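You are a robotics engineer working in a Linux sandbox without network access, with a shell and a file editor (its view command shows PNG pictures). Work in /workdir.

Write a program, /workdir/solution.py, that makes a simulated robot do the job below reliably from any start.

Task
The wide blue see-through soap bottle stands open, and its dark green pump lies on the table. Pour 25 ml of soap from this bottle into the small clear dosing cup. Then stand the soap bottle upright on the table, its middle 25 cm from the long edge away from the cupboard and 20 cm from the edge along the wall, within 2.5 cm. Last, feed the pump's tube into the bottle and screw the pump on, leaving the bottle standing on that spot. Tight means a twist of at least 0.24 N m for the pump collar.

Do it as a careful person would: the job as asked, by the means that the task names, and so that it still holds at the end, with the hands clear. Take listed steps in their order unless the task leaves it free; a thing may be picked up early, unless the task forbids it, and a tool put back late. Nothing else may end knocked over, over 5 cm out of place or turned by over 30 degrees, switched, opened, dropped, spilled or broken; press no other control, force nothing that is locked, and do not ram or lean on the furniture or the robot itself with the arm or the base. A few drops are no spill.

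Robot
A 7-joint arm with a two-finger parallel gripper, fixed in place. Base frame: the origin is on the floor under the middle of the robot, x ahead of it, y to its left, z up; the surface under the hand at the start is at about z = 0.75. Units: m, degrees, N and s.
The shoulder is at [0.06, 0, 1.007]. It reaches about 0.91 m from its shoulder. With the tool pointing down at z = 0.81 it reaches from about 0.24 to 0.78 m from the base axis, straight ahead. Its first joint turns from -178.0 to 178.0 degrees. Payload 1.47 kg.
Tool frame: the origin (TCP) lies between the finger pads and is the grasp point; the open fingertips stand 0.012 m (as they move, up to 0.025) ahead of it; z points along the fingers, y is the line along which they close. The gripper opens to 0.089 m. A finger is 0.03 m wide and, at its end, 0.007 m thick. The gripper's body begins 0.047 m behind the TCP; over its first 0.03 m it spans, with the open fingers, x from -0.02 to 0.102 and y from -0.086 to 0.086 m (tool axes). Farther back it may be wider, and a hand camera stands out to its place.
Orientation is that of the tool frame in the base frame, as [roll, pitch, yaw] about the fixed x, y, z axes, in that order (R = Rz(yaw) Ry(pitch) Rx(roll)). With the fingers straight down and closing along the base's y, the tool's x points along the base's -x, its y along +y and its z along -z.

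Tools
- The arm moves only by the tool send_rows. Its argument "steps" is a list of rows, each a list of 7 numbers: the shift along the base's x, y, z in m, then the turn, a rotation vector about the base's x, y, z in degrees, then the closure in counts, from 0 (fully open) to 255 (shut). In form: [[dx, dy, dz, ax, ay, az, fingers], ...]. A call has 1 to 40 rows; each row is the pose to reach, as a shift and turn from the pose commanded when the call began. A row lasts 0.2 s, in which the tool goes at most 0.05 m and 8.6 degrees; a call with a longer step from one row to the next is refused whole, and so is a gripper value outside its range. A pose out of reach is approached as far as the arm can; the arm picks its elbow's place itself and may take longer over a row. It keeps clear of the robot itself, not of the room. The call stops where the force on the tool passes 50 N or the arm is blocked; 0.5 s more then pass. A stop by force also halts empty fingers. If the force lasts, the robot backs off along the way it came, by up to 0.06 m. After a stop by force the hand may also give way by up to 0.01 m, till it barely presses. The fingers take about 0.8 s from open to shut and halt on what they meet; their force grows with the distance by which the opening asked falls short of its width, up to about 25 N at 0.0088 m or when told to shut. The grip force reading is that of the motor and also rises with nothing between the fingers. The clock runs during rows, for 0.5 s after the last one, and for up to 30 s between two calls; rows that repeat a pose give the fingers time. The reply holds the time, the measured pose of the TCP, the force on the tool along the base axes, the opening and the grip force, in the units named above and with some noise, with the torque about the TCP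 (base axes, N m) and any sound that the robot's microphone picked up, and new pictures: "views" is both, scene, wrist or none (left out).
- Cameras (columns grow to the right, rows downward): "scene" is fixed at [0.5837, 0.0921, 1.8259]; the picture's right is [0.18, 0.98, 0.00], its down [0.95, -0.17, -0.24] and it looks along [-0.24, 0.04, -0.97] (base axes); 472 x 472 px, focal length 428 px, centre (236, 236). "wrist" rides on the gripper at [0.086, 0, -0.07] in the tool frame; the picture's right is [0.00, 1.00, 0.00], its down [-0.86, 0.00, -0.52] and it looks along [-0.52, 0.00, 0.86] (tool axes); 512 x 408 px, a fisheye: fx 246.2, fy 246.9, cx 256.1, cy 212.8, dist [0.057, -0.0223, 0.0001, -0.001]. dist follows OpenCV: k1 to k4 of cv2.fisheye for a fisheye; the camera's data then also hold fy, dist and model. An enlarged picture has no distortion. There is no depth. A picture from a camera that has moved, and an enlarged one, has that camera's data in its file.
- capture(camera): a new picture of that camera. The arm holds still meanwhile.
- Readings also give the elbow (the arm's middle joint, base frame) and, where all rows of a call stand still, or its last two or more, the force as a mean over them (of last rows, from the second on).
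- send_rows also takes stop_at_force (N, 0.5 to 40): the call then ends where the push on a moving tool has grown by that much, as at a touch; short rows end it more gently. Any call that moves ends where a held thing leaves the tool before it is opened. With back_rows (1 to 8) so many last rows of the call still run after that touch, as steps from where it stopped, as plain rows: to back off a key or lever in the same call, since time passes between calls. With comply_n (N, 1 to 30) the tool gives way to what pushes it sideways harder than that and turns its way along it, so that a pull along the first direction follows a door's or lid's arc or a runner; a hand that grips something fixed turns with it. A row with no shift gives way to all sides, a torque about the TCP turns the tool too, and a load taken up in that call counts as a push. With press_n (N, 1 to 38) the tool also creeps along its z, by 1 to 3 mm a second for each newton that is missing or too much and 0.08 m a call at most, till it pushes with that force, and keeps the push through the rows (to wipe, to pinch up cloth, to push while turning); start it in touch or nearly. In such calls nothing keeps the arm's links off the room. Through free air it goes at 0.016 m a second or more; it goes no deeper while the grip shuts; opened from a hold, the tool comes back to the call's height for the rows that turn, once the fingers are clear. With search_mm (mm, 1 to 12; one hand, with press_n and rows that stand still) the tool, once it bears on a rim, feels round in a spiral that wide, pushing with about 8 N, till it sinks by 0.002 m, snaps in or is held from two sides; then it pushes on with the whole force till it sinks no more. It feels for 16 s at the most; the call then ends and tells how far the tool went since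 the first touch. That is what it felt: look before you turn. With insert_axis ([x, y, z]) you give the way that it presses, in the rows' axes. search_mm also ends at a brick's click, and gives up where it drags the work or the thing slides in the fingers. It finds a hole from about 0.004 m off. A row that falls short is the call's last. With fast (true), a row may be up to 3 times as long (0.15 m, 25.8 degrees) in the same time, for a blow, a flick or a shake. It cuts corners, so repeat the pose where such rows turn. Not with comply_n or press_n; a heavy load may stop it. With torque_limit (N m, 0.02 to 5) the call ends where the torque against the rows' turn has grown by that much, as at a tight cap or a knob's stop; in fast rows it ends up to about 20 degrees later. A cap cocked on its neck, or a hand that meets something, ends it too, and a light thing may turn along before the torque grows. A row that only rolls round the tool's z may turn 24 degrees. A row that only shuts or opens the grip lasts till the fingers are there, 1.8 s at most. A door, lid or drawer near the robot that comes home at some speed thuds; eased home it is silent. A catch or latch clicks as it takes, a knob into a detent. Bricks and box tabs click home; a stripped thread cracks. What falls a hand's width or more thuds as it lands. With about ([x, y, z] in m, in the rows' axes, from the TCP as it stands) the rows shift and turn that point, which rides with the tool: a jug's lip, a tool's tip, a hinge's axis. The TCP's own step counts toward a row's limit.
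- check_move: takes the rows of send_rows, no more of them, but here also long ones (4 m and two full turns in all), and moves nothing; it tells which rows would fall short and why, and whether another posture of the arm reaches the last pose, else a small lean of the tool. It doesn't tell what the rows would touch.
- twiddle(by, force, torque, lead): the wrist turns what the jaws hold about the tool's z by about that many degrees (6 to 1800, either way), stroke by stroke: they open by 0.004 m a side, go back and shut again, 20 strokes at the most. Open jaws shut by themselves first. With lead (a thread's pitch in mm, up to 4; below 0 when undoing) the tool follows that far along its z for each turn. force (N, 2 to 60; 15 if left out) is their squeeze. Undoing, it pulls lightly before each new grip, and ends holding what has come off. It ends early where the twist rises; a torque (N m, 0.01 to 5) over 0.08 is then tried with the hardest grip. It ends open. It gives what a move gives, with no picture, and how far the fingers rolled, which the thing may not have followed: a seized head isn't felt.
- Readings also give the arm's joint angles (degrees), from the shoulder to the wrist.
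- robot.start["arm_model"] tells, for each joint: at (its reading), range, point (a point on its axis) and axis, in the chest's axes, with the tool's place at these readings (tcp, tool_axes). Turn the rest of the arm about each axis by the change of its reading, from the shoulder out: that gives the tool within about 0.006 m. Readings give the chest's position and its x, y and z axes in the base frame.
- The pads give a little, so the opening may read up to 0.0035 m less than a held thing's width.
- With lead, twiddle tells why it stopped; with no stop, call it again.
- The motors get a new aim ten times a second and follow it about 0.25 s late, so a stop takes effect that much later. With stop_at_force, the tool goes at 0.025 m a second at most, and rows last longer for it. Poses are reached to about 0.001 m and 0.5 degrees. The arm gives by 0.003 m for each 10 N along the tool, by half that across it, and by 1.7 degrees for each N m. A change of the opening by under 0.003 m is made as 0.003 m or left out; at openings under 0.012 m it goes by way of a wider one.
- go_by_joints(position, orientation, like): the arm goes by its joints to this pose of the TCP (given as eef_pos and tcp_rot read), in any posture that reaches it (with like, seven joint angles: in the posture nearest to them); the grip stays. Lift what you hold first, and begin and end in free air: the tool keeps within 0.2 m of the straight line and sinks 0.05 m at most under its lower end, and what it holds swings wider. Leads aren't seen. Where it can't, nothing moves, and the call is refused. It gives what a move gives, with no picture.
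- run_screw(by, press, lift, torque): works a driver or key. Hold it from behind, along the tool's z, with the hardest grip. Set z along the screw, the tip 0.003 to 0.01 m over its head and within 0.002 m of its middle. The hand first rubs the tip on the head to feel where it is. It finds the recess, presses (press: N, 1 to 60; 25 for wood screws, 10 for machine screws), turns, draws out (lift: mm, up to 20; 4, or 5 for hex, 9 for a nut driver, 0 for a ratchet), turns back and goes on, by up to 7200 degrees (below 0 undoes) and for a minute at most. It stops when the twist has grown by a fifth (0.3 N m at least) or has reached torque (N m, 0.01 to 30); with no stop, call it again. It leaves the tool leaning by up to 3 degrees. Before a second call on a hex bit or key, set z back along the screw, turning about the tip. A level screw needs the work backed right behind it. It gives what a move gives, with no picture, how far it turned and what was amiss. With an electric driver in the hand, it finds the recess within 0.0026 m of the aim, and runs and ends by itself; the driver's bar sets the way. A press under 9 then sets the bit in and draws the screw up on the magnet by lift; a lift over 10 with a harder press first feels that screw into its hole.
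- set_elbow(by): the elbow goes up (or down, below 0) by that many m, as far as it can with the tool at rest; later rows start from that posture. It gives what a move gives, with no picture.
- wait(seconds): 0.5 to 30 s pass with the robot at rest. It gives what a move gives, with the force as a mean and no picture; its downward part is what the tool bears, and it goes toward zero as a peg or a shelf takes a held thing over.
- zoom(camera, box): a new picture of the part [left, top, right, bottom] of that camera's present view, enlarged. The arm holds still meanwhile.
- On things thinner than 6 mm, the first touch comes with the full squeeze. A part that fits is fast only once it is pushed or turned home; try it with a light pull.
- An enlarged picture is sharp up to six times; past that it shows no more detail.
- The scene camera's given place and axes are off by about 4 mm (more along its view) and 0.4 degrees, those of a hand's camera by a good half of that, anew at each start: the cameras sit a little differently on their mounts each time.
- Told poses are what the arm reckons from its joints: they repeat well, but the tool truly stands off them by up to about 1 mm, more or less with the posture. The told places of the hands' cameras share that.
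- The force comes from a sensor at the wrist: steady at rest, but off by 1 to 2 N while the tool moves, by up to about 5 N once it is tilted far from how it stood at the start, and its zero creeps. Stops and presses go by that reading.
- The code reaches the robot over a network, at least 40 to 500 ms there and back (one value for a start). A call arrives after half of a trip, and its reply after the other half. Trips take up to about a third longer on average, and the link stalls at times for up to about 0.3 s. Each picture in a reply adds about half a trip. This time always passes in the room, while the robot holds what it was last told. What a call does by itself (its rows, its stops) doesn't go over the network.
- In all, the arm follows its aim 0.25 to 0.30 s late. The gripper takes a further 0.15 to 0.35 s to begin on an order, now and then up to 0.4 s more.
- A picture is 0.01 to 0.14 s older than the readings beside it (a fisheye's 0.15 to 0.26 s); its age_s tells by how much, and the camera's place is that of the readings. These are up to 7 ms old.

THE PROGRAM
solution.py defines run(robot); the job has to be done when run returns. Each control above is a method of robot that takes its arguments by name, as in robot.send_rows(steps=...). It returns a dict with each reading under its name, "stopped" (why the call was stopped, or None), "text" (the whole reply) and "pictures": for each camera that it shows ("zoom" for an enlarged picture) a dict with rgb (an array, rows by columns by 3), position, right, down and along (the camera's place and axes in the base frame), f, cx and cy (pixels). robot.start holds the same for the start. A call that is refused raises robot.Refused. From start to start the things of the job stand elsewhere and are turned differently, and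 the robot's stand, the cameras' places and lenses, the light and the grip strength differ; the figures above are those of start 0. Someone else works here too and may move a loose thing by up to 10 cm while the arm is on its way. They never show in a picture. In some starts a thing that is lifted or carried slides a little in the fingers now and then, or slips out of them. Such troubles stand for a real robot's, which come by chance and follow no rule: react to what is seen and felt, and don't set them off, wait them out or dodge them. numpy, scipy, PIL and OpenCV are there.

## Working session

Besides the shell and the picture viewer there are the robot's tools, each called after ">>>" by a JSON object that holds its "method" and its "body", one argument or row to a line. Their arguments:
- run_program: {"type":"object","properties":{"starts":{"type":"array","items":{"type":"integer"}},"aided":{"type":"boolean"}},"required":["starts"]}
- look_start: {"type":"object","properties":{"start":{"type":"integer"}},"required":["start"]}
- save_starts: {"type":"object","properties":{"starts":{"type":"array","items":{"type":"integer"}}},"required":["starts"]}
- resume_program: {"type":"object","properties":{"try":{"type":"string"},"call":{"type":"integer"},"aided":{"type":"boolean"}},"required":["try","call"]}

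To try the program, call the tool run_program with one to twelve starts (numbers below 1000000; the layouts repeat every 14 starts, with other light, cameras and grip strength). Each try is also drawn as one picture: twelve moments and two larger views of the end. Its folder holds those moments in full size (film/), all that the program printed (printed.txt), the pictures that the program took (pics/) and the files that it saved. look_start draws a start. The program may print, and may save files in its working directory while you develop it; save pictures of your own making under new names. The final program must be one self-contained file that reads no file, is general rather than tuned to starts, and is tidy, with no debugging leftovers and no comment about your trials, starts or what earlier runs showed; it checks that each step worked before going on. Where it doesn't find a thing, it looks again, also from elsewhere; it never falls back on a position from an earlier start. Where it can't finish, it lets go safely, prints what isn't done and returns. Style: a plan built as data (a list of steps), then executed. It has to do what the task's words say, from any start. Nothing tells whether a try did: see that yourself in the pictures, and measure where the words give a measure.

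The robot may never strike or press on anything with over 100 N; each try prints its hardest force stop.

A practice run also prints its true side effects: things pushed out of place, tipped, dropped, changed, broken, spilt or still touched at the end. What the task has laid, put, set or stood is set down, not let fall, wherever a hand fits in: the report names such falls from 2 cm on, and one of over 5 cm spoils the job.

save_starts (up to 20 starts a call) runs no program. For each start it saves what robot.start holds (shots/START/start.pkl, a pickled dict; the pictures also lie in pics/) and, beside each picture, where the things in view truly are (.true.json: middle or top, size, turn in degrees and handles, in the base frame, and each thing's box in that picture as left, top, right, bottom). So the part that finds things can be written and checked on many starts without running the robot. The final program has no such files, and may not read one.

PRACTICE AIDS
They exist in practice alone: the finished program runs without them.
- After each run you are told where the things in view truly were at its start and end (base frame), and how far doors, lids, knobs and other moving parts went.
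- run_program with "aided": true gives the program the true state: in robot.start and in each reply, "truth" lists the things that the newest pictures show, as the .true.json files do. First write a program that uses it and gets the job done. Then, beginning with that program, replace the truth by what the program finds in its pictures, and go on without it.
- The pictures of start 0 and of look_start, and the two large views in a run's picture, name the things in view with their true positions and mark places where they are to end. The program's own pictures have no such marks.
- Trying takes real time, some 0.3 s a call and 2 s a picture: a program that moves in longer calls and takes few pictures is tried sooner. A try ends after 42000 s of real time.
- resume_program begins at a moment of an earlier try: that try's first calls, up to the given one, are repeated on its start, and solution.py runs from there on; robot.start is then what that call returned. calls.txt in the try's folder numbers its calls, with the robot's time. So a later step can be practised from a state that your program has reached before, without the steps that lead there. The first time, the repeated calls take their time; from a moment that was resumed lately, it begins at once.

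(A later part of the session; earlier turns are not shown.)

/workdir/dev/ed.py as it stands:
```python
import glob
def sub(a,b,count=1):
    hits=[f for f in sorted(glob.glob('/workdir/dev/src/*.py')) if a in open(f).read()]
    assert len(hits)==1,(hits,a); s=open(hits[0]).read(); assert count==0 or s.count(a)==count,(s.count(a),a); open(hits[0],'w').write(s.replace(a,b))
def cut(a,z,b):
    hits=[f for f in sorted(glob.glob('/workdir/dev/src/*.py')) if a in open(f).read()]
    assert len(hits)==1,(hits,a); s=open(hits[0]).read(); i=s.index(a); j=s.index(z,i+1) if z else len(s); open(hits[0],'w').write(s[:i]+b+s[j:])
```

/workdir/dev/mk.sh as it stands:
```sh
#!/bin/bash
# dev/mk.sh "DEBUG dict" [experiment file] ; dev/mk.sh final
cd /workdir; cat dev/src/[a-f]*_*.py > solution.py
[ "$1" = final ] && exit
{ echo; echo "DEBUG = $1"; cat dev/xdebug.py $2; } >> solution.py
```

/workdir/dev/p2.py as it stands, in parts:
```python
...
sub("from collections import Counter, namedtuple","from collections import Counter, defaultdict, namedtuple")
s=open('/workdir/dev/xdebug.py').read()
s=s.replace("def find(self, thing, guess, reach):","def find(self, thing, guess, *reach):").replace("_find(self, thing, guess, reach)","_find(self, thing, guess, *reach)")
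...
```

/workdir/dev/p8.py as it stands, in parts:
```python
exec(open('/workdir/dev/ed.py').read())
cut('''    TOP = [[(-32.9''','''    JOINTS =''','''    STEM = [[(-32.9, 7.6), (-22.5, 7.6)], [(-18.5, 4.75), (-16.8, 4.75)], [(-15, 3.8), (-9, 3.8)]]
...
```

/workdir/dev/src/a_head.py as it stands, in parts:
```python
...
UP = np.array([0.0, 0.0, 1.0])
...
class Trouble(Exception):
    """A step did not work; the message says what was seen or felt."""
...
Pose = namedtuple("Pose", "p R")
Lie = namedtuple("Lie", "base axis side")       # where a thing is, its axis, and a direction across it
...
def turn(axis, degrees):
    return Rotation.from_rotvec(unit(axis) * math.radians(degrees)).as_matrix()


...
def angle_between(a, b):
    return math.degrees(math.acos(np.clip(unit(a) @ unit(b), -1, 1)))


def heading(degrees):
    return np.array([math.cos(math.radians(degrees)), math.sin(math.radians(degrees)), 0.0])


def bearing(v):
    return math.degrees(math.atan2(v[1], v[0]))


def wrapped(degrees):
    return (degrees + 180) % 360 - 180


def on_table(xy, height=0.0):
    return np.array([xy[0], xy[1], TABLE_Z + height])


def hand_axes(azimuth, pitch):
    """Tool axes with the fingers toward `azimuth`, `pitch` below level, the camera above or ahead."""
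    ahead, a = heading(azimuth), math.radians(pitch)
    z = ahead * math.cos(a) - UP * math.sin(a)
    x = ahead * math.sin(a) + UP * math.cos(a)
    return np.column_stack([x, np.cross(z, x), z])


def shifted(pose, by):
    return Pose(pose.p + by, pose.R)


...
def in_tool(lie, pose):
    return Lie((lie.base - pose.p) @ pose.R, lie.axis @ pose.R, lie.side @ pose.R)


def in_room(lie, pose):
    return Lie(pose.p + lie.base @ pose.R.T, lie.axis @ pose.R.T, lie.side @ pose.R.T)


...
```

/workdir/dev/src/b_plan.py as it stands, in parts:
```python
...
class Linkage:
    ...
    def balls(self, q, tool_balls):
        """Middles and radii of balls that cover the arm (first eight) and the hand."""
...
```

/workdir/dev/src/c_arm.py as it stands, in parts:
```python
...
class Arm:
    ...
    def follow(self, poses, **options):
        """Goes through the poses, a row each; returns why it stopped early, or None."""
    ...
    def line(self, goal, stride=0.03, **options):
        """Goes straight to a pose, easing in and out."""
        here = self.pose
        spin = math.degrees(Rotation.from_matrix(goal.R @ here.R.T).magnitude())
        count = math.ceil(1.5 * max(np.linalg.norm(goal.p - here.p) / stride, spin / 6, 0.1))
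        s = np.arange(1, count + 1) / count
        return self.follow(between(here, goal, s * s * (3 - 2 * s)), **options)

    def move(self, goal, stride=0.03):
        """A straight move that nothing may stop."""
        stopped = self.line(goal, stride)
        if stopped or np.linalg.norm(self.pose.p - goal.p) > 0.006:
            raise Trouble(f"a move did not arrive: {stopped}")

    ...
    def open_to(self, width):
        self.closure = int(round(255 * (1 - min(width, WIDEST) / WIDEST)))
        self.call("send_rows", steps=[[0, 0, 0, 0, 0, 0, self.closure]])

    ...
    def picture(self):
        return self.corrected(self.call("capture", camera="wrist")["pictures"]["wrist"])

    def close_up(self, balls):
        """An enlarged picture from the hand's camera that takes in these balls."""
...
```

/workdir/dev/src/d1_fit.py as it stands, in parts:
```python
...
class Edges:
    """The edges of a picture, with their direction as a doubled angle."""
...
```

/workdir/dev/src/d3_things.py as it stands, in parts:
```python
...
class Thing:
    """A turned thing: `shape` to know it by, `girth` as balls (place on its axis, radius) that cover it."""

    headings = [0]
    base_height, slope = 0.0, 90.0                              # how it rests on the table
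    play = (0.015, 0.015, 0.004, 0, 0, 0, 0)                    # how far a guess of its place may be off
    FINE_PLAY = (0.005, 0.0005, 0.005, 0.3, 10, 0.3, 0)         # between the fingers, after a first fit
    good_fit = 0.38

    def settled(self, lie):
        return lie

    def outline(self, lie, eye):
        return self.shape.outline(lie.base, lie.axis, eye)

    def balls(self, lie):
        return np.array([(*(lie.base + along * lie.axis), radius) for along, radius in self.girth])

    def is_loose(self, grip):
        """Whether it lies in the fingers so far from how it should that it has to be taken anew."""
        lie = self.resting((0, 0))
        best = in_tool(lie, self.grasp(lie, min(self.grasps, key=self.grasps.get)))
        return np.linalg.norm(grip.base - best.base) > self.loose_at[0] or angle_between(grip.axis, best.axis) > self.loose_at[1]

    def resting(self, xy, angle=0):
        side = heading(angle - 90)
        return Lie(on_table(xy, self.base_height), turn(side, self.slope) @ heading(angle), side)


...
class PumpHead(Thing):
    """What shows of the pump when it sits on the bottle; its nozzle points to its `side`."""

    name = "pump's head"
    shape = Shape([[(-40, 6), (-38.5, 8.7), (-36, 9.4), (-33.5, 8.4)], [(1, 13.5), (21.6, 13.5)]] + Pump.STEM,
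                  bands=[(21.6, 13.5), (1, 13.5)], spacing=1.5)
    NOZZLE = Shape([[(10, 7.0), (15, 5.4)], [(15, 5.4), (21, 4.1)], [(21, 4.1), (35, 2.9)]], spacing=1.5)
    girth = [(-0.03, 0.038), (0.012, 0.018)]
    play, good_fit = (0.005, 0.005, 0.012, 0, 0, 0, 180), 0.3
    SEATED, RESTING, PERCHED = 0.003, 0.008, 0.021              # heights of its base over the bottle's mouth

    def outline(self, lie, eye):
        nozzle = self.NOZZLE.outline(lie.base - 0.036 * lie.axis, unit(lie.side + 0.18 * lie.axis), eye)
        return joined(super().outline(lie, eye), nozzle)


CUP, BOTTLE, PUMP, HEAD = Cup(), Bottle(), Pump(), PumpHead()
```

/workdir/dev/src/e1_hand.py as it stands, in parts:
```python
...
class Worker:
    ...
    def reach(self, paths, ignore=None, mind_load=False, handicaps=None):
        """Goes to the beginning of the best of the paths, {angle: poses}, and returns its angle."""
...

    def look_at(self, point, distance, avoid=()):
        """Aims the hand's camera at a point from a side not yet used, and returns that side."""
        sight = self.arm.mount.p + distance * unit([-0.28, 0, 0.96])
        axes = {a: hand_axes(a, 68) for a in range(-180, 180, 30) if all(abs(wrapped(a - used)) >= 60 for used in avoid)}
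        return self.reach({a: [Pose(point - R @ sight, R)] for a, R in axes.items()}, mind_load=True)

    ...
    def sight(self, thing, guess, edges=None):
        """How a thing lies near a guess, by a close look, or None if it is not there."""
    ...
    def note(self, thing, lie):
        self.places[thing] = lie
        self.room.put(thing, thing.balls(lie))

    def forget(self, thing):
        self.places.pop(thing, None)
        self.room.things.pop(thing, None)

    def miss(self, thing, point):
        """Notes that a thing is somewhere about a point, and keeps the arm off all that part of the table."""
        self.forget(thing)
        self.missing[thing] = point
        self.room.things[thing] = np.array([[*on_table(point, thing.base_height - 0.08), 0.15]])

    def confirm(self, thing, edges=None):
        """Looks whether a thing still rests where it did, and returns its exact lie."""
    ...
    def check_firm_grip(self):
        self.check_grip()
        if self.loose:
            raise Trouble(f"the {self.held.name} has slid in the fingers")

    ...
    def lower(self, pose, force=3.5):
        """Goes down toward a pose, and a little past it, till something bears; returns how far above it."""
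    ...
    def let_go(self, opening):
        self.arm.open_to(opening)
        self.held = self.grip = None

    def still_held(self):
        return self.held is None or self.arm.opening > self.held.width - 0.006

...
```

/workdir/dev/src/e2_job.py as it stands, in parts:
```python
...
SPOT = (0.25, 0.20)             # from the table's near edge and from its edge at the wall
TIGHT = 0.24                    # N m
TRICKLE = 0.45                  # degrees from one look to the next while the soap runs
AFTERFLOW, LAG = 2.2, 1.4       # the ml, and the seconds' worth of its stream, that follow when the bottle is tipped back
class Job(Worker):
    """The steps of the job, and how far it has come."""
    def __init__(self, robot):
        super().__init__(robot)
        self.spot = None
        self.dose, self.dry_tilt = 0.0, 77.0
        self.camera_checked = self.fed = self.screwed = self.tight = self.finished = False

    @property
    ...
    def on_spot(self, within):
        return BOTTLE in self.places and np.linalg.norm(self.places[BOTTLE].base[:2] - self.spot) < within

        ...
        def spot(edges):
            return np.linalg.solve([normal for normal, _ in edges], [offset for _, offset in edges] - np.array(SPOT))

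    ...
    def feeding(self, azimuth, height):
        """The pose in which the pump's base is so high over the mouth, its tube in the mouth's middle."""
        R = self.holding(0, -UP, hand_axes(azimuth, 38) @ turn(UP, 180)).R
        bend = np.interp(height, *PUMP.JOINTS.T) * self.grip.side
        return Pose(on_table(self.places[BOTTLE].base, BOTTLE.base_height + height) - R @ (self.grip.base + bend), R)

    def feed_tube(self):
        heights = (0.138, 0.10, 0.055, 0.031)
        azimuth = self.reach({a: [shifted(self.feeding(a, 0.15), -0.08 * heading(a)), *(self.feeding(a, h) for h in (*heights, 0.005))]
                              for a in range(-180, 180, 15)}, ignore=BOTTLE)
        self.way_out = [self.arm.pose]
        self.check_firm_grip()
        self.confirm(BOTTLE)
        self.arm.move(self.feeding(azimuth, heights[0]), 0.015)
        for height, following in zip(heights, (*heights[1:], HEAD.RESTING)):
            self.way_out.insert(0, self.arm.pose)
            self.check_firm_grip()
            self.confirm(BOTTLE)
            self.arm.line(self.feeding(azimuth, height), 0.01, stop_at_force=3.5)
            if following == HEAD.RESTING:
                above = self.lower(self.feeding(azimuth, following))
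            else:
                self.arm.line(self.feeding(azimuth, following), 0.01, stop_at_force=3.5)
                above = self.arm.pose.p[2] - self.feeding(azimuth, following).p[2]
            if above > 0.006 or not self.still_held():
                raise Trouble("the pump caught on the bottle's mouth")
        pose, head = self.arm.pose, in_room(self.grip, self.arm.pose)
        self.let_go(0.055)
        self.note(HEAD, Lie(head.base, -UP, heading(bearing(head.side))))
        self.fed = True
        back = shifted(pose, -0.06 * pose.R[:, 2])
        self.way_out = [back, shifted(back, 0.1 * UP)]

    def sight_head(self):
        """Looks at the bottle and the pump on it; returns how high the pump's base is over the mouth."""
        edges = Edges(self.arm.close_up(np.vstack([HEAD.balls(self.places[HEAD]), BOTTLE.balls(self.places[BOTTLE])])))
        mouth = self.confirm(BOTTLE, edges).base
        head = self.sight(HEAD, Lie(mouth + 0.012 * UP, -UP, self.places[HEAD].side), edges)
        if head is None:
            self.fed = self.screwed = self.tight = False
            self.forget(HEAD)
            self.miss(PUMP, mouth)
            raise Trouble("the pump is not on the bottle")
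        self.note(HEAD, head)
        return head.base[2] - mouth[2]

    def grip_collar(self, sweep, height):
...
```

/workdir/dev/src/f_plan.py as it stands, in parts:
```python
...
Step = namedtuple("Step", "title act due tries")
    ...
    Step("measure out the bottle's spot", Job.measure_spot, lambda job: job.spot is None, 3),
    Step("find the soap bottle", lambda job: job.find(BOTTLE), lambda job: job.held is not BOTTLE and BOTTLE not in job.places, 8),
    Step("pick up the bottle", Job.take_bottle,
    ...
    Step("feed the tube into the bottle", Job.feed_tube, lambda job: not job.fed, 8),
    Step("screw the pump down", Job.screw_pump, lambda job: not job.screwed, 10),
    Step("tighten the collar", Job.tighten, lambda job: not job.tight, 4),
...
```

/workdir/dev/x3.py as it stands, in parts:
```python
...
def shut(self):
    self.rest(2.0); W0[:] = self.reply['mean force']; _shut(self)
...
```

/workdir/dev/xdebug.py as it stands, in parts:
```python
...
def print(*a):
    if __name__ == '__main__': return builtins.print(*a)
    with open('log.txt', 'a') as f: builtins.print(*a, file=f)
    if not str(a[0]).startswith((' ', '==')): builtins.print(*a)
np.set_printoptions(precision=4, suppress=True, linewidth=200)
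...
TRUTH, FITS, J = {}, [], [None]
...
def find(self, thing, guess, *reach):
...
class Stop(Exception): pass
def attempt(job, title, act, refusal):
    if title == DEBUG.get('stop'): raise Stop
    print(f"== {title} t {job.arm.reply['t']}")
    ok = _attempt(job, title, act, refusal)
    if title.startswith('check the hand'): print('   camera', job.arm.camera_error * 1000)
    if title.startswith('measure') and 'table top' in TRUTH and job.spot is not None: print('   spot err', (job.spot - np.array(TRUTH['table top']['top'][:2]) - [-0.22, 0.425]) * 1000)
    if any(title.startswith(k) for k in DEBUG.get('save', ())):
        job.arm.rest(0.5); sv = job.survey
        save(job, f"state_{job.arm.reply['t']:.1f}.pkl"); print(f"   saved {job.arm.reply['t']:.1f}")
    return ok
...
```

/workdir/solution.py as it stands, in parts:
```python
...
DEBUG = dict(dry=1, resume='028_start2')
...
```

```bash
cd /workdir; cat > /tmp/e.py <<'EOF'
exec(open('/workdir/dev/ed.py').read())
sub('''    def look_at(self, point, distance, avoid=()):''','''    def look_at(self, point, distance, avoid=(), pitch=68):''')
sub('''axes = {a: hand_axes(a, 68) for a''','''axes = {a: hand_axes(a, pitch) for a''')
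sub('''    play, good_fit = (0.005, 0.005, 0.012, 0, 0, 0, 180), 0.3
    SEATED, RESTING, PERCHED = 0.003, 0.008, 0.021              # heights of its base over the bottle's mouth
''','''    play, good_fit = (0.012, 0.012, 0.008, 0, 0, 0, 180), 0.4
    PLAY_ON_BOTTLE = (0.002, 0.002, 0.014, 0, 0, 0, 180)
    SEATED, RESTING = 0.003, 0.008                              # heights of its base over the bottle's mouth
''')
cut('''    def feed_tube(self):''', None, '''    def feed_tube(self):
        azimuth = self.reach({a: [shifted(self.feeding(a, 0.15), -0.08 * heading(a)), *(self.feeding(a, h) for h in FEED_HEIGHTS)]
                              for a in range(-180, 180, 15)}, ignore=BOTTLE)
        self.way_out = [self.arm.pose]
        self.check_firm_grip()
        self.confirm(BOTTLE)
        self.arm.move(self.feeding(azimuth, FEED_HEIGHTS[0]), 0.015)
        try:
            self.lower_pump(azimuth)
        except Trouble:
            if self.still_held():
                raise
            print("the pump slipped out of the fingers over the bottle")
        self.let_go(0.055)
        self.fed = True
        self.note_head(HEAD.RESTING)
        back = shifted(self.arm.pose, -0.06 * self.arm.pose.R[:, 2])
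        self.way_out = [back, shifted(back, 0.1 * UP)]

    def lower_pump(self, azimuth):
        """Lowers the pump in stages till its collar rests on the neck, centring it anew before each."""
        for height, following in zip(FEED_HEIGHTS, FEED_HEIGHTS[1:]):
            self.way_out.insert(0, self.arm.pose)
            self.check_firm_grip()
            self.confirm(BOTTLE)
            self.arm.line(self.feeding(azimuth, height), 0.01, stop_at_force=3.5)
            goal = self.feeding(azimuth, following)
            if following == HEAD.RESTING:
                self.lower(goal)
            else:
                self.arm.line(goal, 0.01, stop_at_force=3.5)
            if self.arm.pose.p[2] - goal.p[2] > 0.006 or not self.still_held():
                raise Trouble("the pump caught on the bottle's mouth")

    def note_head(self, height):
        self.note(HEAD, Lie(self.places[BOTTLE].base + height * UP, -UP, heading(0)))

    def find_bottle(self):
        self.find(BOTTLE)
        if self.fed:
            self.note_head(HEAD.RESTING)
            self.seat = None

    def inspect(self):
        """Looks from the side where the bottle stands and how high the pump sits on it."""
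        self.look_at(self.places[BOTTLE].base - 0.02 * UP, 0.27, pitch=135)
        mouth = self.confirm(BOTTLE).base
        self.note_head(0.012)
        guess = self.places[HEAD]
        head, score = Edges(self.arm.close_up(HEAD.balls(guess))).find(HEAD, guess, HEAD.PLAY_ON_BOTTLE)
        if score < HEAD.good_fit:
            self.fed = self.screwed = False
            self.forget(HEAD)
            self.miss(PUMP, mouth)
            raise Trouble("the pump is not on the bottle")
        self.note(HEAD, head)
        self.seat = head.base[2] - mouth[2]

    def grip_collar(self, sweep):
        """Takes the collar from above, with the nozzle between the fingers and room to turn clockwise."""
        def path(lean):
            head = self.places[HEAD]
            azimuth, at = bearing(head.side) + lean, on_table(head.base, BOTTLE.base_height + 0.014)
            return [Pose(at + 0.08 * UP, hand_axes(azimuth, 90)), *(Pose(at, hand_axes(azimuth - a, 90)) for a in range(0, sweep + 1, 30))]

        self.arm.open_to(COLLAR_OPENING)
        lean = self.reach({lean: path(lean) for lean in (0, 180)}, ignore=HEAD)
        head = self.sight(HEAD, self.places[HEAD])
        if head is None or angle_between(head.side, self.places[HEAD].side) > 25:
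            self.seat = None
            raise Trouble("the pump's head is not as it was")
        self.note_closed_bottle(head)
        above, at = path(lean)[:2]
        self.arm.move(above)
        self.way_out = [above]
        if self.arm.line(at, 0.01, stop_at_force=5):
            self.seat = None
            raise Trouble("the fingers met something on their way to the collar")
        self.arm.shut()
        if abs(self.arm.opening - PUMP.width) > 0.003:
            self.arm.open_to(COLLAR_OPENING)
            self.seat = None
            raise Trouble("the fingers did not shut on the collar")
        return self.arm.pose

    def note_closed_bottle(self, head):
        self.note(HEAD, head)
        self.note(BOTTLE, BOTTLE.resting(head.base))

    def release_collar(self, gripped):
        """Takes the load off, lets go, and notes where the hand has taken the pump since the pose `gripped`."""
        self.arm.follow([self.arm.pose] * 10, press_n=1)
        head = in_room(in_tool(self.places[HEAD], gripped), self.arm.pose)
        self.arm.open_to(COLLAR_OPENING)
        self.note_closed_bottle(Lie(np.r_[head.base[:2], self.places[HEAD].base[2]], -UP, heading(bearing(head.side))))
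        self.way_out = [shifted(self.arm.pose, 0.08 * UP)]

    def twist(self, press, angles, **options):
        """Presses the collar down, which holds the bottle to the table, and turns it clockwise through the angles."""
        self.arm.follow([self.arm.pose] * 12, press_n=press)
        pose = self.arm.pose
        return self.arm.follow([Pose(pose.p, turn(UP, -a) @ pose.R) for a in angles], press_n=press, **options)

    def screw_pump(self):
        gripped = self.grip_collar(150)
        stopped = self.twist(18, range(10, 151, 10), torque_limit=0.09)
        self.release_collar(gripped)
        if stopped:
            self.screwed, self.seat, self.tugs = True, None, 0

    def ease_collar(self):
        """Turns a collar that has jammed before it is down back again."""
        self.screwed = False
        gripped = self.grip_collar(0)
        self.twist(18, range(-10, -61, -10))
        self.release_collar(gripped)

    def tighten(self):
        """Tugs at the collar in jerks, pressing it down as hard as the grip bears."""
        gripped = self.grip_collar(120)
        if not self.on_spot(0.005):
            self.carry_to_spot()
        top = self.arm.pose.p[2]
        self.twist(self.press_share * self.arm.reply["finger_force"], np.repeat(range(9, 118, 9), 3), **TEST)
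        self.release_collar(gripped)
        slid = top - self.arm.pose.p[2]
        print(f"   slid {slid*1000:.1f} share {self.press_share:.2f} {self.arm.reply['finger_force']}")
        self.press_share += -0.08 if slid > 0.009 else 0.04 if slid < 0.003 else 0.0
        self.tugs += slid < 0.009
        if self.tugs >= TUGS:
            self.seat = None

    def carry_to_spot(self):
        """Moves the closed bottle, held by its collar, back onto its spot."""
        here = self.arm.pose
        there = Pose(np.r_[self.spot, here.p[2]], here.R)
        self.arm.line(shifted(here, 0.008 * UP), 0.01)
        self.arm.line(shifted(there, 0.008 * UP), 0.01, stop_at_force=5)
        self.lower(Pose(np.r_[self.arm.pose.p[:2], here.p[2]], here.R))
''')
sub('''        self.camera_checked = self.fed = self.screwed = self.tight = self.finished = False
''','''        self.camera_checked = self.fed = self.screwed = False
        self.seat = None                        # how high the pump was seen to sit over the mouth
        self.tugs, self.press_share = 0, 0.78   # good tugs at the collar; the press for them as a share of the grip
''')
sub('''TIGHT = 0.24                    # N m
''','''TUGS = 4                        # rounds of tugs that make the collar tight
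TEST = dict(torque_limit=0.24)
COLLAR_OPENING = 0.06
FEED_HEIGHTS = (0.138, 0.10, 0.055, 0.031, HEAD.RESTING)        # of the pump's base over the mouth
''')
sub('''lambda job: job.find(BOTTLE), lambda''','''Job.find_bottle, lambda''')
cut('''    Step("screw the pump down"''', ''']


def attempt''', '''    Step("see how the pump sits", Job.inspect, lambda job: job.seat is None, 14),
    Step("ease the jammed collar", Job.ease_collar, lambda job: job.screwed and job.seat > (HEAD.SEATED + HEAD.RESTING) / 2, 3),
    Step("screw the pump down", Job.screw_pump, lambda job: not job.screwed, 14),
    Step("tighten the collar on the spot", Job.tighten, lambda job: job.tugs < TUGS or not job.on_spot(0.012), 12),
''')
sub('''        self.fed = True
        self.note_head(HEAD.RESTING)
''','''        self.fed, self.seat = True, None
        self.note_head(HEAD.RESTING)
''')
EOF
python3 /tmp/e.py
python3 - <<'EOF'
s=open('/workdir/dev/xdebug.py').read()
s=s.replace("""    if title.startswith('measure') and""","""    if title.startswith(('see how', 'screw', 'tighten', 'ease')) and 'pump collar' in TRUTH:
        job.arm.picture(); b, c, s = TRUTH['soap pump bottle'], TRUTH['pump collar'], TRUTH['pump swivel']
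        print(f"   >> seat {job.seat and round(job.seat * 1000, 1)} rel {wrapped(c['yaw'] - b['yaw'] + 90) - 90:.0f} pivot {s['pivot'][2]} off {((np.array(b['centre'][:2]) - job.spot) * 1000).round(0)} tilt {b['tilt']} {c['tilt']}")
    if title.startswith('measure') and""")
open('/workdir/dev/xdebug.py','w').write(s)
EOF
dev/mk.sh "dict(dry=1, save=['feed','see how'])"; python3 -c "import solution"
```

```text
(no output)
```

>>> {"method": "run_program", "body": {
  "starts": [2],
  "aided": true
}}

```text
start 2: the program ran to its end; ended at 503 s after 291 calls; force stops 0; side effects: none; picture: runs/038_start2/film.png
truly, at the start (base frame, m): soap pump bottle middle [0.521, 0.189, 0.817], turned -136.0 degrees; dosing cup middle [0.529, 0.003, 0.774], turned 134.0 degrees; table top top [0.75, 0.025, 0.75], turned 0.0 degrees; jar lid middle [0.64, -0.15, 0.779], turned 0.0 degrees; travel jar middle [0.64, -0.15, 0.766], turned 0.0 degrees; soap pump middle [0.706, 0.201, 0.76], slid to -0.0 (shut 0.0, open 0.011); pump swivel middle [0.703, 0.222, 0.763], turned to -0.0 degrees (shut 0.0, open 360.0); pump collar middle [0.704, 0.289, 0.771], turned 0.0 degrees; bottle cap middle [0.65, -0.28, 0.831], turned -85.0 degrees
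truly, at the end (base frame, m): soap pump bottle middle [0.538, 0.452, 0.817], turned 72.0 degrees; dosing cup middle [0.529, 0.003, 0.774], turned 134.0 degrees; table top top [0.75, 0.025, 0.75], turned 0.0 degrees; soap pump middle [0.536, 0.449, 0.913], slid to -0.0 (shut 0.0, open 0.011); pump swivel middle [0.538, 0.452, 0.893], turned to -0.0 degrees (shut 0.0, open 360.0); pump collar middle [0.538, 0.452, 0.825], turned -123.0 degrees; blue spray button middle [0.685, 0.486, 0.874], slid to -0.0 (shut 0.0, open 0.005); white spray button middle [0.623, 0.496, 0.859], slid to -0.0 (shut 0.0, open 0.005); spray hood middle [0.623, 0.496, 0.856], turned -25.0 degrees; spray top middle [0.685, 0.486, 0.811], turned 20.0 degrees; spray top middle [0.623, 0.496, 0.803], turned -25.0 degrees; slim spray bottle middle [0.623, 0.496, 0.795], turned -25.0 degrees; tall spray bottle middle [0.685, 0.486, 0.803], turned 20.0 degrees
truly, parts that move: soap pump slides from 0 (shut) to 11 (open) mm: -0 at the start, -0 to -0 on the way, -0 at the end; pump swivel turns from 0 (shut) to 360 (open) degrees: -0 at the start, -0 to -0 on the way, -0 at the end; white spray button slides from 0 (shut) to 5 (open) mm: -0 at the start, -0 to -0 on the way, -0 at the end; blue spray button slides from 0 (shut) to 5 (open) mm: -0 at the start, -0 to -0 on the way, -0 at the end
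tighten the collar on the spot: the pump's head is not as it was
tighten the collar on the spot: the pump's head is not as it was
tighten the collar on the spot: the pump's head is not as it was
tighten the collar on the spot: the pump's head is not as it was
tighten the collar on the spot: the pump's head is not as it was
Done, with 25.0 ml in the cup.
```

```bash
cd /workdir; sed -n '/== feed/,$p' runs/038_start2/log.txt | cut -c1-210 | grep -v "press_n': 1}" | head -120
```

```text
== feed the tube into the bottle t 117.0
      fit pump s 0.81 moved [-1.1 -0.2 -1.4] err [-0.   1.4 -3.2] grip [-11.1   1.4   9. ] th 50.7 y 0.8 [-0.  1.  0.] 1.0s
      fit pump s 0.81 moved [ 0.1 -0.   0. ] err [ 0.   1.4 -3.2] grip [-11.1   1.4   9.1] th 50.7 y 0.7 [-0.  1.  0.] 0.9s
      fit soap bottle s 0.43 moved [-1.2  1.6 -0.7] err [ 0.2  1.  -0.7] 0.8s
      fit pump s 0.82 moved [ 0.5 -0.5  0. ] err [-0.2  1.3 -3. ] grip [-11.6   1.1   9.6] th 50.6 y 0.8 [ 0.  1. -0.] 1.0s
      fit pump s 0.82 moved [-0.  0. -0.] err [-0.2  1.3 -3. ] grip [-11.5   1.2   9.5] th 50.6 y 0.8 [ 0.  1. -0.] 0.9s
      fit soap bottle s 0.47 moved [ 0.4  0.2 -0.9] err [ 0.5  1.1 -1.6] 0.8s
      fit pump s 0.80 moved [-0.2  0.1  0.1] err [-0.5  1.8 -3.6] grip [-11.5   1.2   9.3] th 50.2 y 0.9 [ 0.  1. -0.] 0.9s
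      fit pump s 0.80 moved [ 0.2 -0.   0. ] err [-0.3  1.7 -3.5] grip [-11.6   1.2   9.5] th 50.3 y 0.9 [ 0.  1. -0.] 0.9s
      fit soap bottle s 0.40 moved [ 0.  -0.1  0.3] err [ 0.6  1.1 -1.3] 0.8s
      fit pump s 0.78 moved [-0.2 -0.2  0.1] err [ 0.4  1.2 -2.9] grip [-11.6   1.    9.3] th 50.5 y 0.8 [ 0.1  1.  -0.1] 1.0s
      fit pump s 0.78 moved [-0.2  0.  -0.1] err [ 0.1  1.2 -2.9] grip [-11.4   1.    9.2] th 50.4 y 0.8 [ 0.1  1.  -0.1] 0.9s
      fit soap bottle s 0.54 moved [-0.7 -0.   0.1] err [-0.1  1.  -1.1] 0.7s
      fit pump s 0.66 moved [1.4 0.2 0.5] err [ 1.3  1.4 -3.1] grip [-12.6   1.5   9.9] th 49.1 y 0.5 [ 0.1  1.  -0.1] 0.9s
      fit pump s 0.66 moved [-0.2 -0.  -0. ] err [ 1.1  1.4 -3.2] grip [-12.5   1.4   9.7] th 49.1 y 0.6 [ 0.1  1.  -0.1] 0.8s
      fit soap bottle s 0.52 moved [1.  0.  0.6] err [ 0.9  1.  -0.5] 0.7s
   send_rows{'stop_at_force': 3.5} t 155.2 p [0.5191, 0.456, 0.8881] rot [-179.2, 49.0, 165.7] F [-0.7, -1.8, 0.5] T [0.19, -0.21, 0.26] w 0.0271 27.8 stopped in row 5: the force on the tool changed by as much 
   saved 162.2
== see how the pump sits t 162.2
      fit soap bottle s 0.41 moved [-0.8 -1.4 -2.5] err [ 1.1 -0.4 -3. ] 0.8s
      fit pump's head s 0.70 moved [-0.9  0.3 -2. ] err [ 0.2 -0.  -3.1] side 45 ax [ 0.  0. -1.] 0.4s
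   >> seat 10.0 rel -116 pivot 0.894 off [-2.  0.] tilt 0 0
   saved 166.2
== screw the pump down t 166.2
      fit pump's head s 0.56 moved [ 2.2 -2.   0.2] err [ 2.3 -2.1 -2.8] side 62 ax [ 0.  0. -1.] 0.4s
   send_rows{'press_n': 18} t 182.5 p [0.5354, 0.4535, 0.8978] rot [179.9, -0.8, 62.3] F [-3.64, -1.28, 15.56] T [-0.17, 0.19, 0.01] w 0.0271 28.3 
   send_rows{'press_n': 18, 'torque_limit': 0.09} t 186.2 p [0.5363, 0.455, 0.8954] rot [-179.1, 0.8, -87.3] F [-0.9, 3.0, 16.4] T [-0.21, 0.12, 0.01] w 0.0271 28.3 
   >> seat 10.0 rel -257 pivot 0.892 off [-0. -2.] tilt 0 0
== screw the pump down t 192.1
      fit pump's head s 0.60 moved [ 1.3 -0.8 -1.9] err [ 1.9 -1.2 -2.7] side -87 ax [ 0.  0. -1.] 0.4s
   send_rows{'press_n': 18} t 209.2 p [0.5368, 0.4514, 0.8974] rot [179.6, -0.2, 93.5] F [-3.98, -1.88, 15.34] T [-0.24, 0.11, -0.02] w 0.0277 28.1 
   send_rows{'press_n': 18, 'torque_limit': 0.09} t 214.1 p [0.5382, 0.4543, 0.896] rot [-179.2, 0.3, -56.1] F [-1.4, 3.6, 17.5] T [-0.22, 0.07, 0.02] w 0.0271 27.9 
   >> seat 10.0 rel -41 pivot 0.891 off [ 1. -3.] tilt 0 0
== screw the pump down t 220.0
      fit pump's head s 0.57 moved [ 0.2 -1.2 -2.6] err [ 2.6 -0.4 -4.2] side 122 ax [ 0.  0. -1.] 0.4s
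   send_rows{'press_n': 18} t 236.3 p [0.5394, 0.4511, 0.8981] rot [179.2, -0.3, 122.0] F [-3.54, -2.47, 15.52] T [-0.25, 0.0, -0.02] w 0.0271 28.0 
   send_rows{'press_n': 18, 'torque_limit': 0.09} t 242.5 p [0.5401, 0.4545, 0.8963] rot [-179.0, -0.9, -27.8] F [0.0, 0.8, 0.1] T [-0.17, -0.06, 0.0] w 0.0271 27.3 stopped in row 15: the torque grew by the amo
   >> seat None rel -181 pivot 0.89 off [8. 2.] tilt 0 0
== see how the pump sits t 248.5
      fit soap bottle s 0.53 moved [-0.2 -2.2  0.6] err [-1.6 -2.7  0.6] 0.8s
      fit pump's head s 0.78 moved [ 0.1  1.5 -9.4] err [-1.5 -1.2 -2.8] side 120 ax [ 0.  0. -1.] 0.4s
   >> seat 2.6 rel -181 pivot 0.89 off [8. 2.] tilt 0 0
   saved 255.2
== tighten the collar on the spot t 255.2
      fit pump's head s 0.57 moved [ 3.6  0.8 -4.6] err [ 2.1 -0.3 -7.3] side -32 ax [ 0.  0. -1.] 0.4s
tighten the collar on the spot: the pump's head is not as it was
   >> seat None rel -181 pivot 0.89 off [8. 2.] tilt 0 0
== see how the pump sits t 264.9
      fit soap bottle s 0.53 moved [ 0.1 -0.2  1.7] err [-1.5 -2.9  2.4] 0.8s
      fit pump's head s 0.81 moved [ -0.3   2.  -11.4] err [-1.7 -0.9 -3.1] side 121 ax [ 0.  0. -1.] 0.3s
   >> seat 0.6 rel -181 pivot 0.89 off [8. 2.] tilt 0 0
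   saved 273.5
== tighten the collar on the spot t 273.5
      fit pump's head s 0.58 moved [ 3.8 -0.  -4.2] err [ 2.1 -1.  -7.3] side -33 ax [ 0.  0. -1.] 0.4s
tighten the collar on the spot: the pump's head is not as it was
   >> seat None rel -181 pivot 0.89 off [8. 2.] tilt 0 0
== see how the pump sits t 282.2
      fit soap bottle s 0.53 moved [ 0.7 -0.2 -0.8] err [-0.7 -3.1  1.5] 0.7s
      fit pump's head s 0.79 moved [-0.6  1.1 -9.9] err [-1.3 -2.  -2.4] side 119 ax [ 0.  0. -1.] 0.4s
   >> seat 2.1 rel -181 pivot 0.89 off [8. 2.] tilt 0 0
   saved 291.6
== tighten the collar on the spot t 291.6
      fit pump's head s 0.58 moved [ 3.8  1.6 -3.7] err [ 2.5 -0.4 -6.1] side -33 ax [ 0.  0. -1.] 0.4s
tighten the collar on the spot: the pump's head is not as it was
   >> seat None rel -181 pivot 0.89 off [8. 2.] tilt 0 0
== see how the pump sits t 300.5
      fit soap bottle s 0.54 moved [-1.2  1.  -0.1] err [-2.  -2.1  1.4] 0.8s
      fit pump's head s 0.79 moved [  0.1   2.  -10.9] err [-1.9 -0.1 -3.6] side 120 ax [ 0.  0. -1.] 0.3s
   >> seat 1.1 rel -181 pivot 0.89 off [8. 2.] tilt 0 0
   saved 309.3
== tighten the collar on the spot t 309.3
      fit pump's head s 0.58 moved [ 4.2 -0.7 -3.6] err [ 2.3 -0.9 -7.1] side -32 ax [ 0.  0. -1.] 0.4s
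tighten the collar on the spot: the pump's head is not as it was
   >> seat None rel -181 pivot 0.89 off [8. 2.] tilt 0 0
== see how the pump sits t 318.8
      fit soap bottle s 0.52 moved [ 0.7 -0.4 -0.1] err [-1.2 -2.5  1.2] 0.8s
      fit pump's head s 0.80 moved [-0.2  0.9 -9.8] err [-1.5 -1.5 -2.6] side 119 ax [ 0.  0. -1.] 0.3s
   >> seat 2.2 rel -181 pivot 0.89 off [8. 2.] tilt 0 0
   saved 328.3
== tighten the collar on the spot t 328.3
      fit pump's head s 0.57 moved [ 3.8  1.3 -4.3] err [ 2.3 -0.3 -6.9] side -33 ax [ 0.  0. -1.] 0.4s
tighten the collar on the spot: the pump's head is not as it was
   >> seat None rel -181 pivot 0.89 off [8. 2.] tilt 0 0
== see how the pump sits t 337.0
      fit soap bottle s 0.52 moved [-0.   1.1  1. ] err [-1.2 -1.4  2.2] 0.8s
      fit pump's head s 0.70 moved [ -1.2   1.7 -11.9] err [-2.4  0.3 -3.7] side -21 ax [ 0.  0. -1.] 0.4s
   >> seat 0.1 rel -181 pivot 0.89 off [8. 2.] tilt 0 0
   saved 345.8
== tighten the collar on the spot t 345.8
      fit pump's head s 0.64 moved [2.  1.7 1.3] err [-0.4  2.1 -2.4] side -27 ax [ 0.  0. -1.] 0.4s
   send_rows{'stop_at_force': 3.5} t 364.2 p [0.535, 0.4533, 0.8979] rot [180.0, 0.0, 152.8] F [-0.1, 0.9, -1.9] T [-0.13, 0.0, 0.01] w 0.0271 27.9 stopped in row 4: the force on the tool changed by as much as 
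   send_rows{'press_n': 21.762} t 367.2 p [0.5367, 0.4547, 0.8974] rot [179.3, 0.2, 152.8] F [-2.91, -2.29, 16.33] T [-0.3, 0.22, 0.01] w 0.0271 27.9 
   send_rows{'press_n': 21.762, 'torque_limit': 0.24} t 381.6 p [0.5383, 0.4571, 0.8964] rot [180.0, -1.6, 36.1] F [0.14, 0.78, 19.48] T [-0.15, 0.03, 0.15] w 0.0271 27.3 
   slid 1.1 share 0.78 0.0
   >> seat 0.1 rel -191 pivot 0.89 off [-1. -1.] tilt 0 0
== tighten the collar on the spot t 387.5
      fit pump's head s 0.65 moved [ 1.  -4.8 -0.4] err [ 2.7 -3.6 -2.8] side -142 ax [ 0.  0. -1.] 0.4s
   send_rows{'press_n': 22.714000000000002} t 399.8 p [0.5362, 0.4525, 0.898] rot [-179.9, -1.2, 37.8] F [-4.03, -0.51, 19.05] T [-0.23, 0.17, 0.01] w 0.0271 28.0 
   send_rows{'press_n': 22.714000000000002, 'torque_limit': 0.24} t 413.5 p [0.5393, 0.4517, 0.891] rot [-179.1, 0.6, -78.6] F [-1.17, -0.9, 22.83] T [-0.14, 0.09, 0.16] w 0.0277 28.5 
   slid 8.3 share 0.82 0.0
   >> seat 0.1 rel -192 pivot 0.89 off [ 2. -3.] tilt 0 0
== tighten the collar on the spot t 419.4
      fit pump's head s 0.57 moved [1.6 1.7 0.8] err [ 1.5  0.8 -2. ] side 104 ax [ 0.  0. -1.] 0.4s
   send_rows{'press_n': 22.796000000000003} t 435.7 p [0.5391, 0.4528, 0.8971] rot [179.2, -0.4, 104.1] F [-4.54, -3.11, 18.97] T [-0.34, 0.19, 0.0] w 0.0271 27.8 
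   send_rows{'press_n': 22.796000000000003, 'torque_limit': 0.24} t 449.7 p [0.5417, 0.4544, 0.8941] rot [-179.0, -1.2, -12.6] F [0.22, 0.7, 22.98] T [-0.22, -0.09, 0.18] w 0.0277 28.7 
   slid 5.5 share 0.82 0.1
   >> seat 0.1 rel -194 pivot 0.89 off [ 4. -2.] tilt 0 0
== tighten the collar on the spot t 455.8
      fit pump's head s 0.65 moved [-0.3  1.7  0.4] err [ 0.   1.9 -1.6] side -9 ax [ 0.  0. -1.] 0.4s
   send_rows{'press_n': 22.96} t 472.4 p [0.5404, 0.4539, 0.8978] rot [179.4, 0.6, 171.4] F [-4.13, -3.61, 19.25] T [-0.39, 0.18, 0.0] w 0.0271 27.3 
   send_rows{'press_n': 22.96, 'torque_limit': 0.24} t 488.0 p [0.5421, 0.4561, 0.8945] rot [179.6, -1.7, 54.6] F [-0.08, 1.06, 22.77] T [-0.17, 0.07, 0.15] w 0.0277 28.5 
   slid 5.5 share 0.82 0.0
   >> seat None rel -195 pivot 0.89 off [ 4. -1.] tilt 0 0
== see how the pump sits t 493.9
      fit soap bottle s 0.54 moved [-2.6 -3.3  1.8] err [-0.9 -2.2  1.8] 0.8s
      fit pump's head s 0.67 moved [ -0.7   2.  -11.1] err [-1.6 -0.3 -3.3] side -134 ax [ 0.  0. -1.] 0.4s
   >> seat 0.9 rel -195 pivot 0.89 off [ 4. -1.] tilt 0 0
   saved 502.9
Done, with 25.0 ml in the cup.
```

```bash
cd /workdir; cat > /tmp/e.py <<'EOF'
exec(open('/workdir/dev/ed.py').read())
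cut('''    def note_head(self, height):''','''    def note_closed_bottle''','''    def note_head(self, height):
        """Notes the pump's head so high over the bottle's mouth."""
        side = self.places[HEAD].side if HEAD in self.places else heading(0)
        self.note(HEAD, Lie(self.places[BOTTLE].base + height * UP, -UP, side))

    def find_bottle(self):
        self.find(BOTTLE)
        if self.fed:
            self.note_head(HEAD.RESTING)
            self.seat = None

    def inspect(self):
        """Looks from the side where the bottle stands and how high the pump sits on it."""
        self.look_at(self.places[BOTTLE].base - 0.02 * UP, 0.27, pitch=135)
        standing = BOTTLE.resting(self.confirm(BOTTLE).base)
        self.note(BOTTLE, Edges(self.arm.close_up(BOTTLE.balls(standing))).find(BOTTLE, standing, BOTTLE.PLAY_ON_TABLE)[0])
        self.note_head(0.012)
        guess = self.places[HEAD]
        head, score = Edges(self.arm.close_up(HEAD.balls(guess))).find(HEAD, guess, HEAD.PLAY_ON_BOTTLE)
        if score < HEAD.good_fit:
            self.fed = self.screwed = False
            self.forget(HEAD)
            self.miss(PUMP, standing.base)
            raise Trouble("the pump is not on the bottle")
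        self.seat = head.base[2] - standing.base[2]
        self.note_head(self.seat)

    def grip_collar(self, sweep):
        """Takes the collar from above, with the nozzle between the fingers and room to turn clockwise."""
        def path(lean):
            head = self.places[HEAD]
            azimuth, at = bearing(head.side) + lean, on_table(head.base, BOTTLE.base_height + 0.014)
            return [Pose(at + 0.08 * UP, hand_axes(azimuth, 90)), *(Pose(at, hand_axes(azimuth - a, 90)) for a in range(0, sweep + 1, 30))]

        seat, self.seat = self.seat, None           # after any trouble here the pump is looked at anew
        self.arm.open_to(COLLAR_OPENING)
        for _ in range(3):
            lean = self.reach({lean: path(lean) for lean in (0, 180)}, ignore=HEAD)
            expected, head = self.places[HEAD], self.sight(HEAD, self.places[HEAD])
            if head is None:
                raise Trouble("the pump's head is not where it was")
            self.note_closed_bottle(head)
            if angle_between(head.side, expected.side) < 15:
                break
        above, at = path(lean)[:2]
        self.arm.move(above)
        self.way_out = [above]
        if self.arm.line(at, 0.01, stop_at_force=5):
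            raise Trouble("the fingers met something on their way to the collar")
        self.arm.shut()
        if abs(self.arm.opening - PUMP.width) > 0.003:
            self.arm.open_to(COLLAR_OPENING)
            raise Trouble("the fingers did not shut on the collar")
        self.seat = seat
        return self.arm.pose

''')
sub('''    PLAY_ON_BOTTLE = (0.002, 0.002, 0.014, 0, 0, 0, 180)''','''    PLAY_ON_BOTTLE = (0.0007, 0.0007, 0.014, 0, 0, 0, 180)''')
sub('''    good_fit = 0.3
    width, opening = 0.062''','''    good_fit = 0.3
    PLAY_ON_TABLE = (0.008, 0.008, 0, 0, 0, 0, 0)
    width, opening = 0.062''')
sub('''TEST = dict(torque_limit=0.24)
''','')
sub(''', **TEST)''',''')''')
sub('''        print(f"   slid {slid*1000:.1f} share {self.press_share:.2f} {self.arm.reply['finger_force']}")
''','')
EOF
python3 /tmp/e.py
python3 - <<'EOF'
s=open('/workdir/dev/xdebug.py').read()
s=s.replace("""tilt {b['tilt']} {c['tilt']}")""","""tilt {b['tilt']} {c['tilt']} share {job.press_share:.2f} tugs {job.tugs}")""")
s=s.replace("""    if not str(a[0]).startswith((' ', '==')): builtins.print(*a)""","""    if not str(a[0]).startswith((' ', '==')) and DEBUG.get('loud'): builtins.print(*a)""")
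open('/workdir/dev/xdebug.py','w').write(s)
EOF
cat > dev/sum.sh <<'EOF'
#!/bin/bash
# dev/sum.sh RUN : one-glance summary of each start of a run
for d in /workdir/runs/$1_start*; do echo "--- $(basename $d)"; grep -v '^ \|^==' $d/log.txt | cut -c1-150 | uniq -c | head -${2:-12}
grep '>>' $d/log.txt | awk '{printf "%s/%s ", $3, $5} END {print ""; print $0}'; done
EOF
chmod +x dev/sum.sh
dev/mk.sh "dict(dry=1, save=['feed'])"; python3 -c "import solution"
```

```text
(no output)
```

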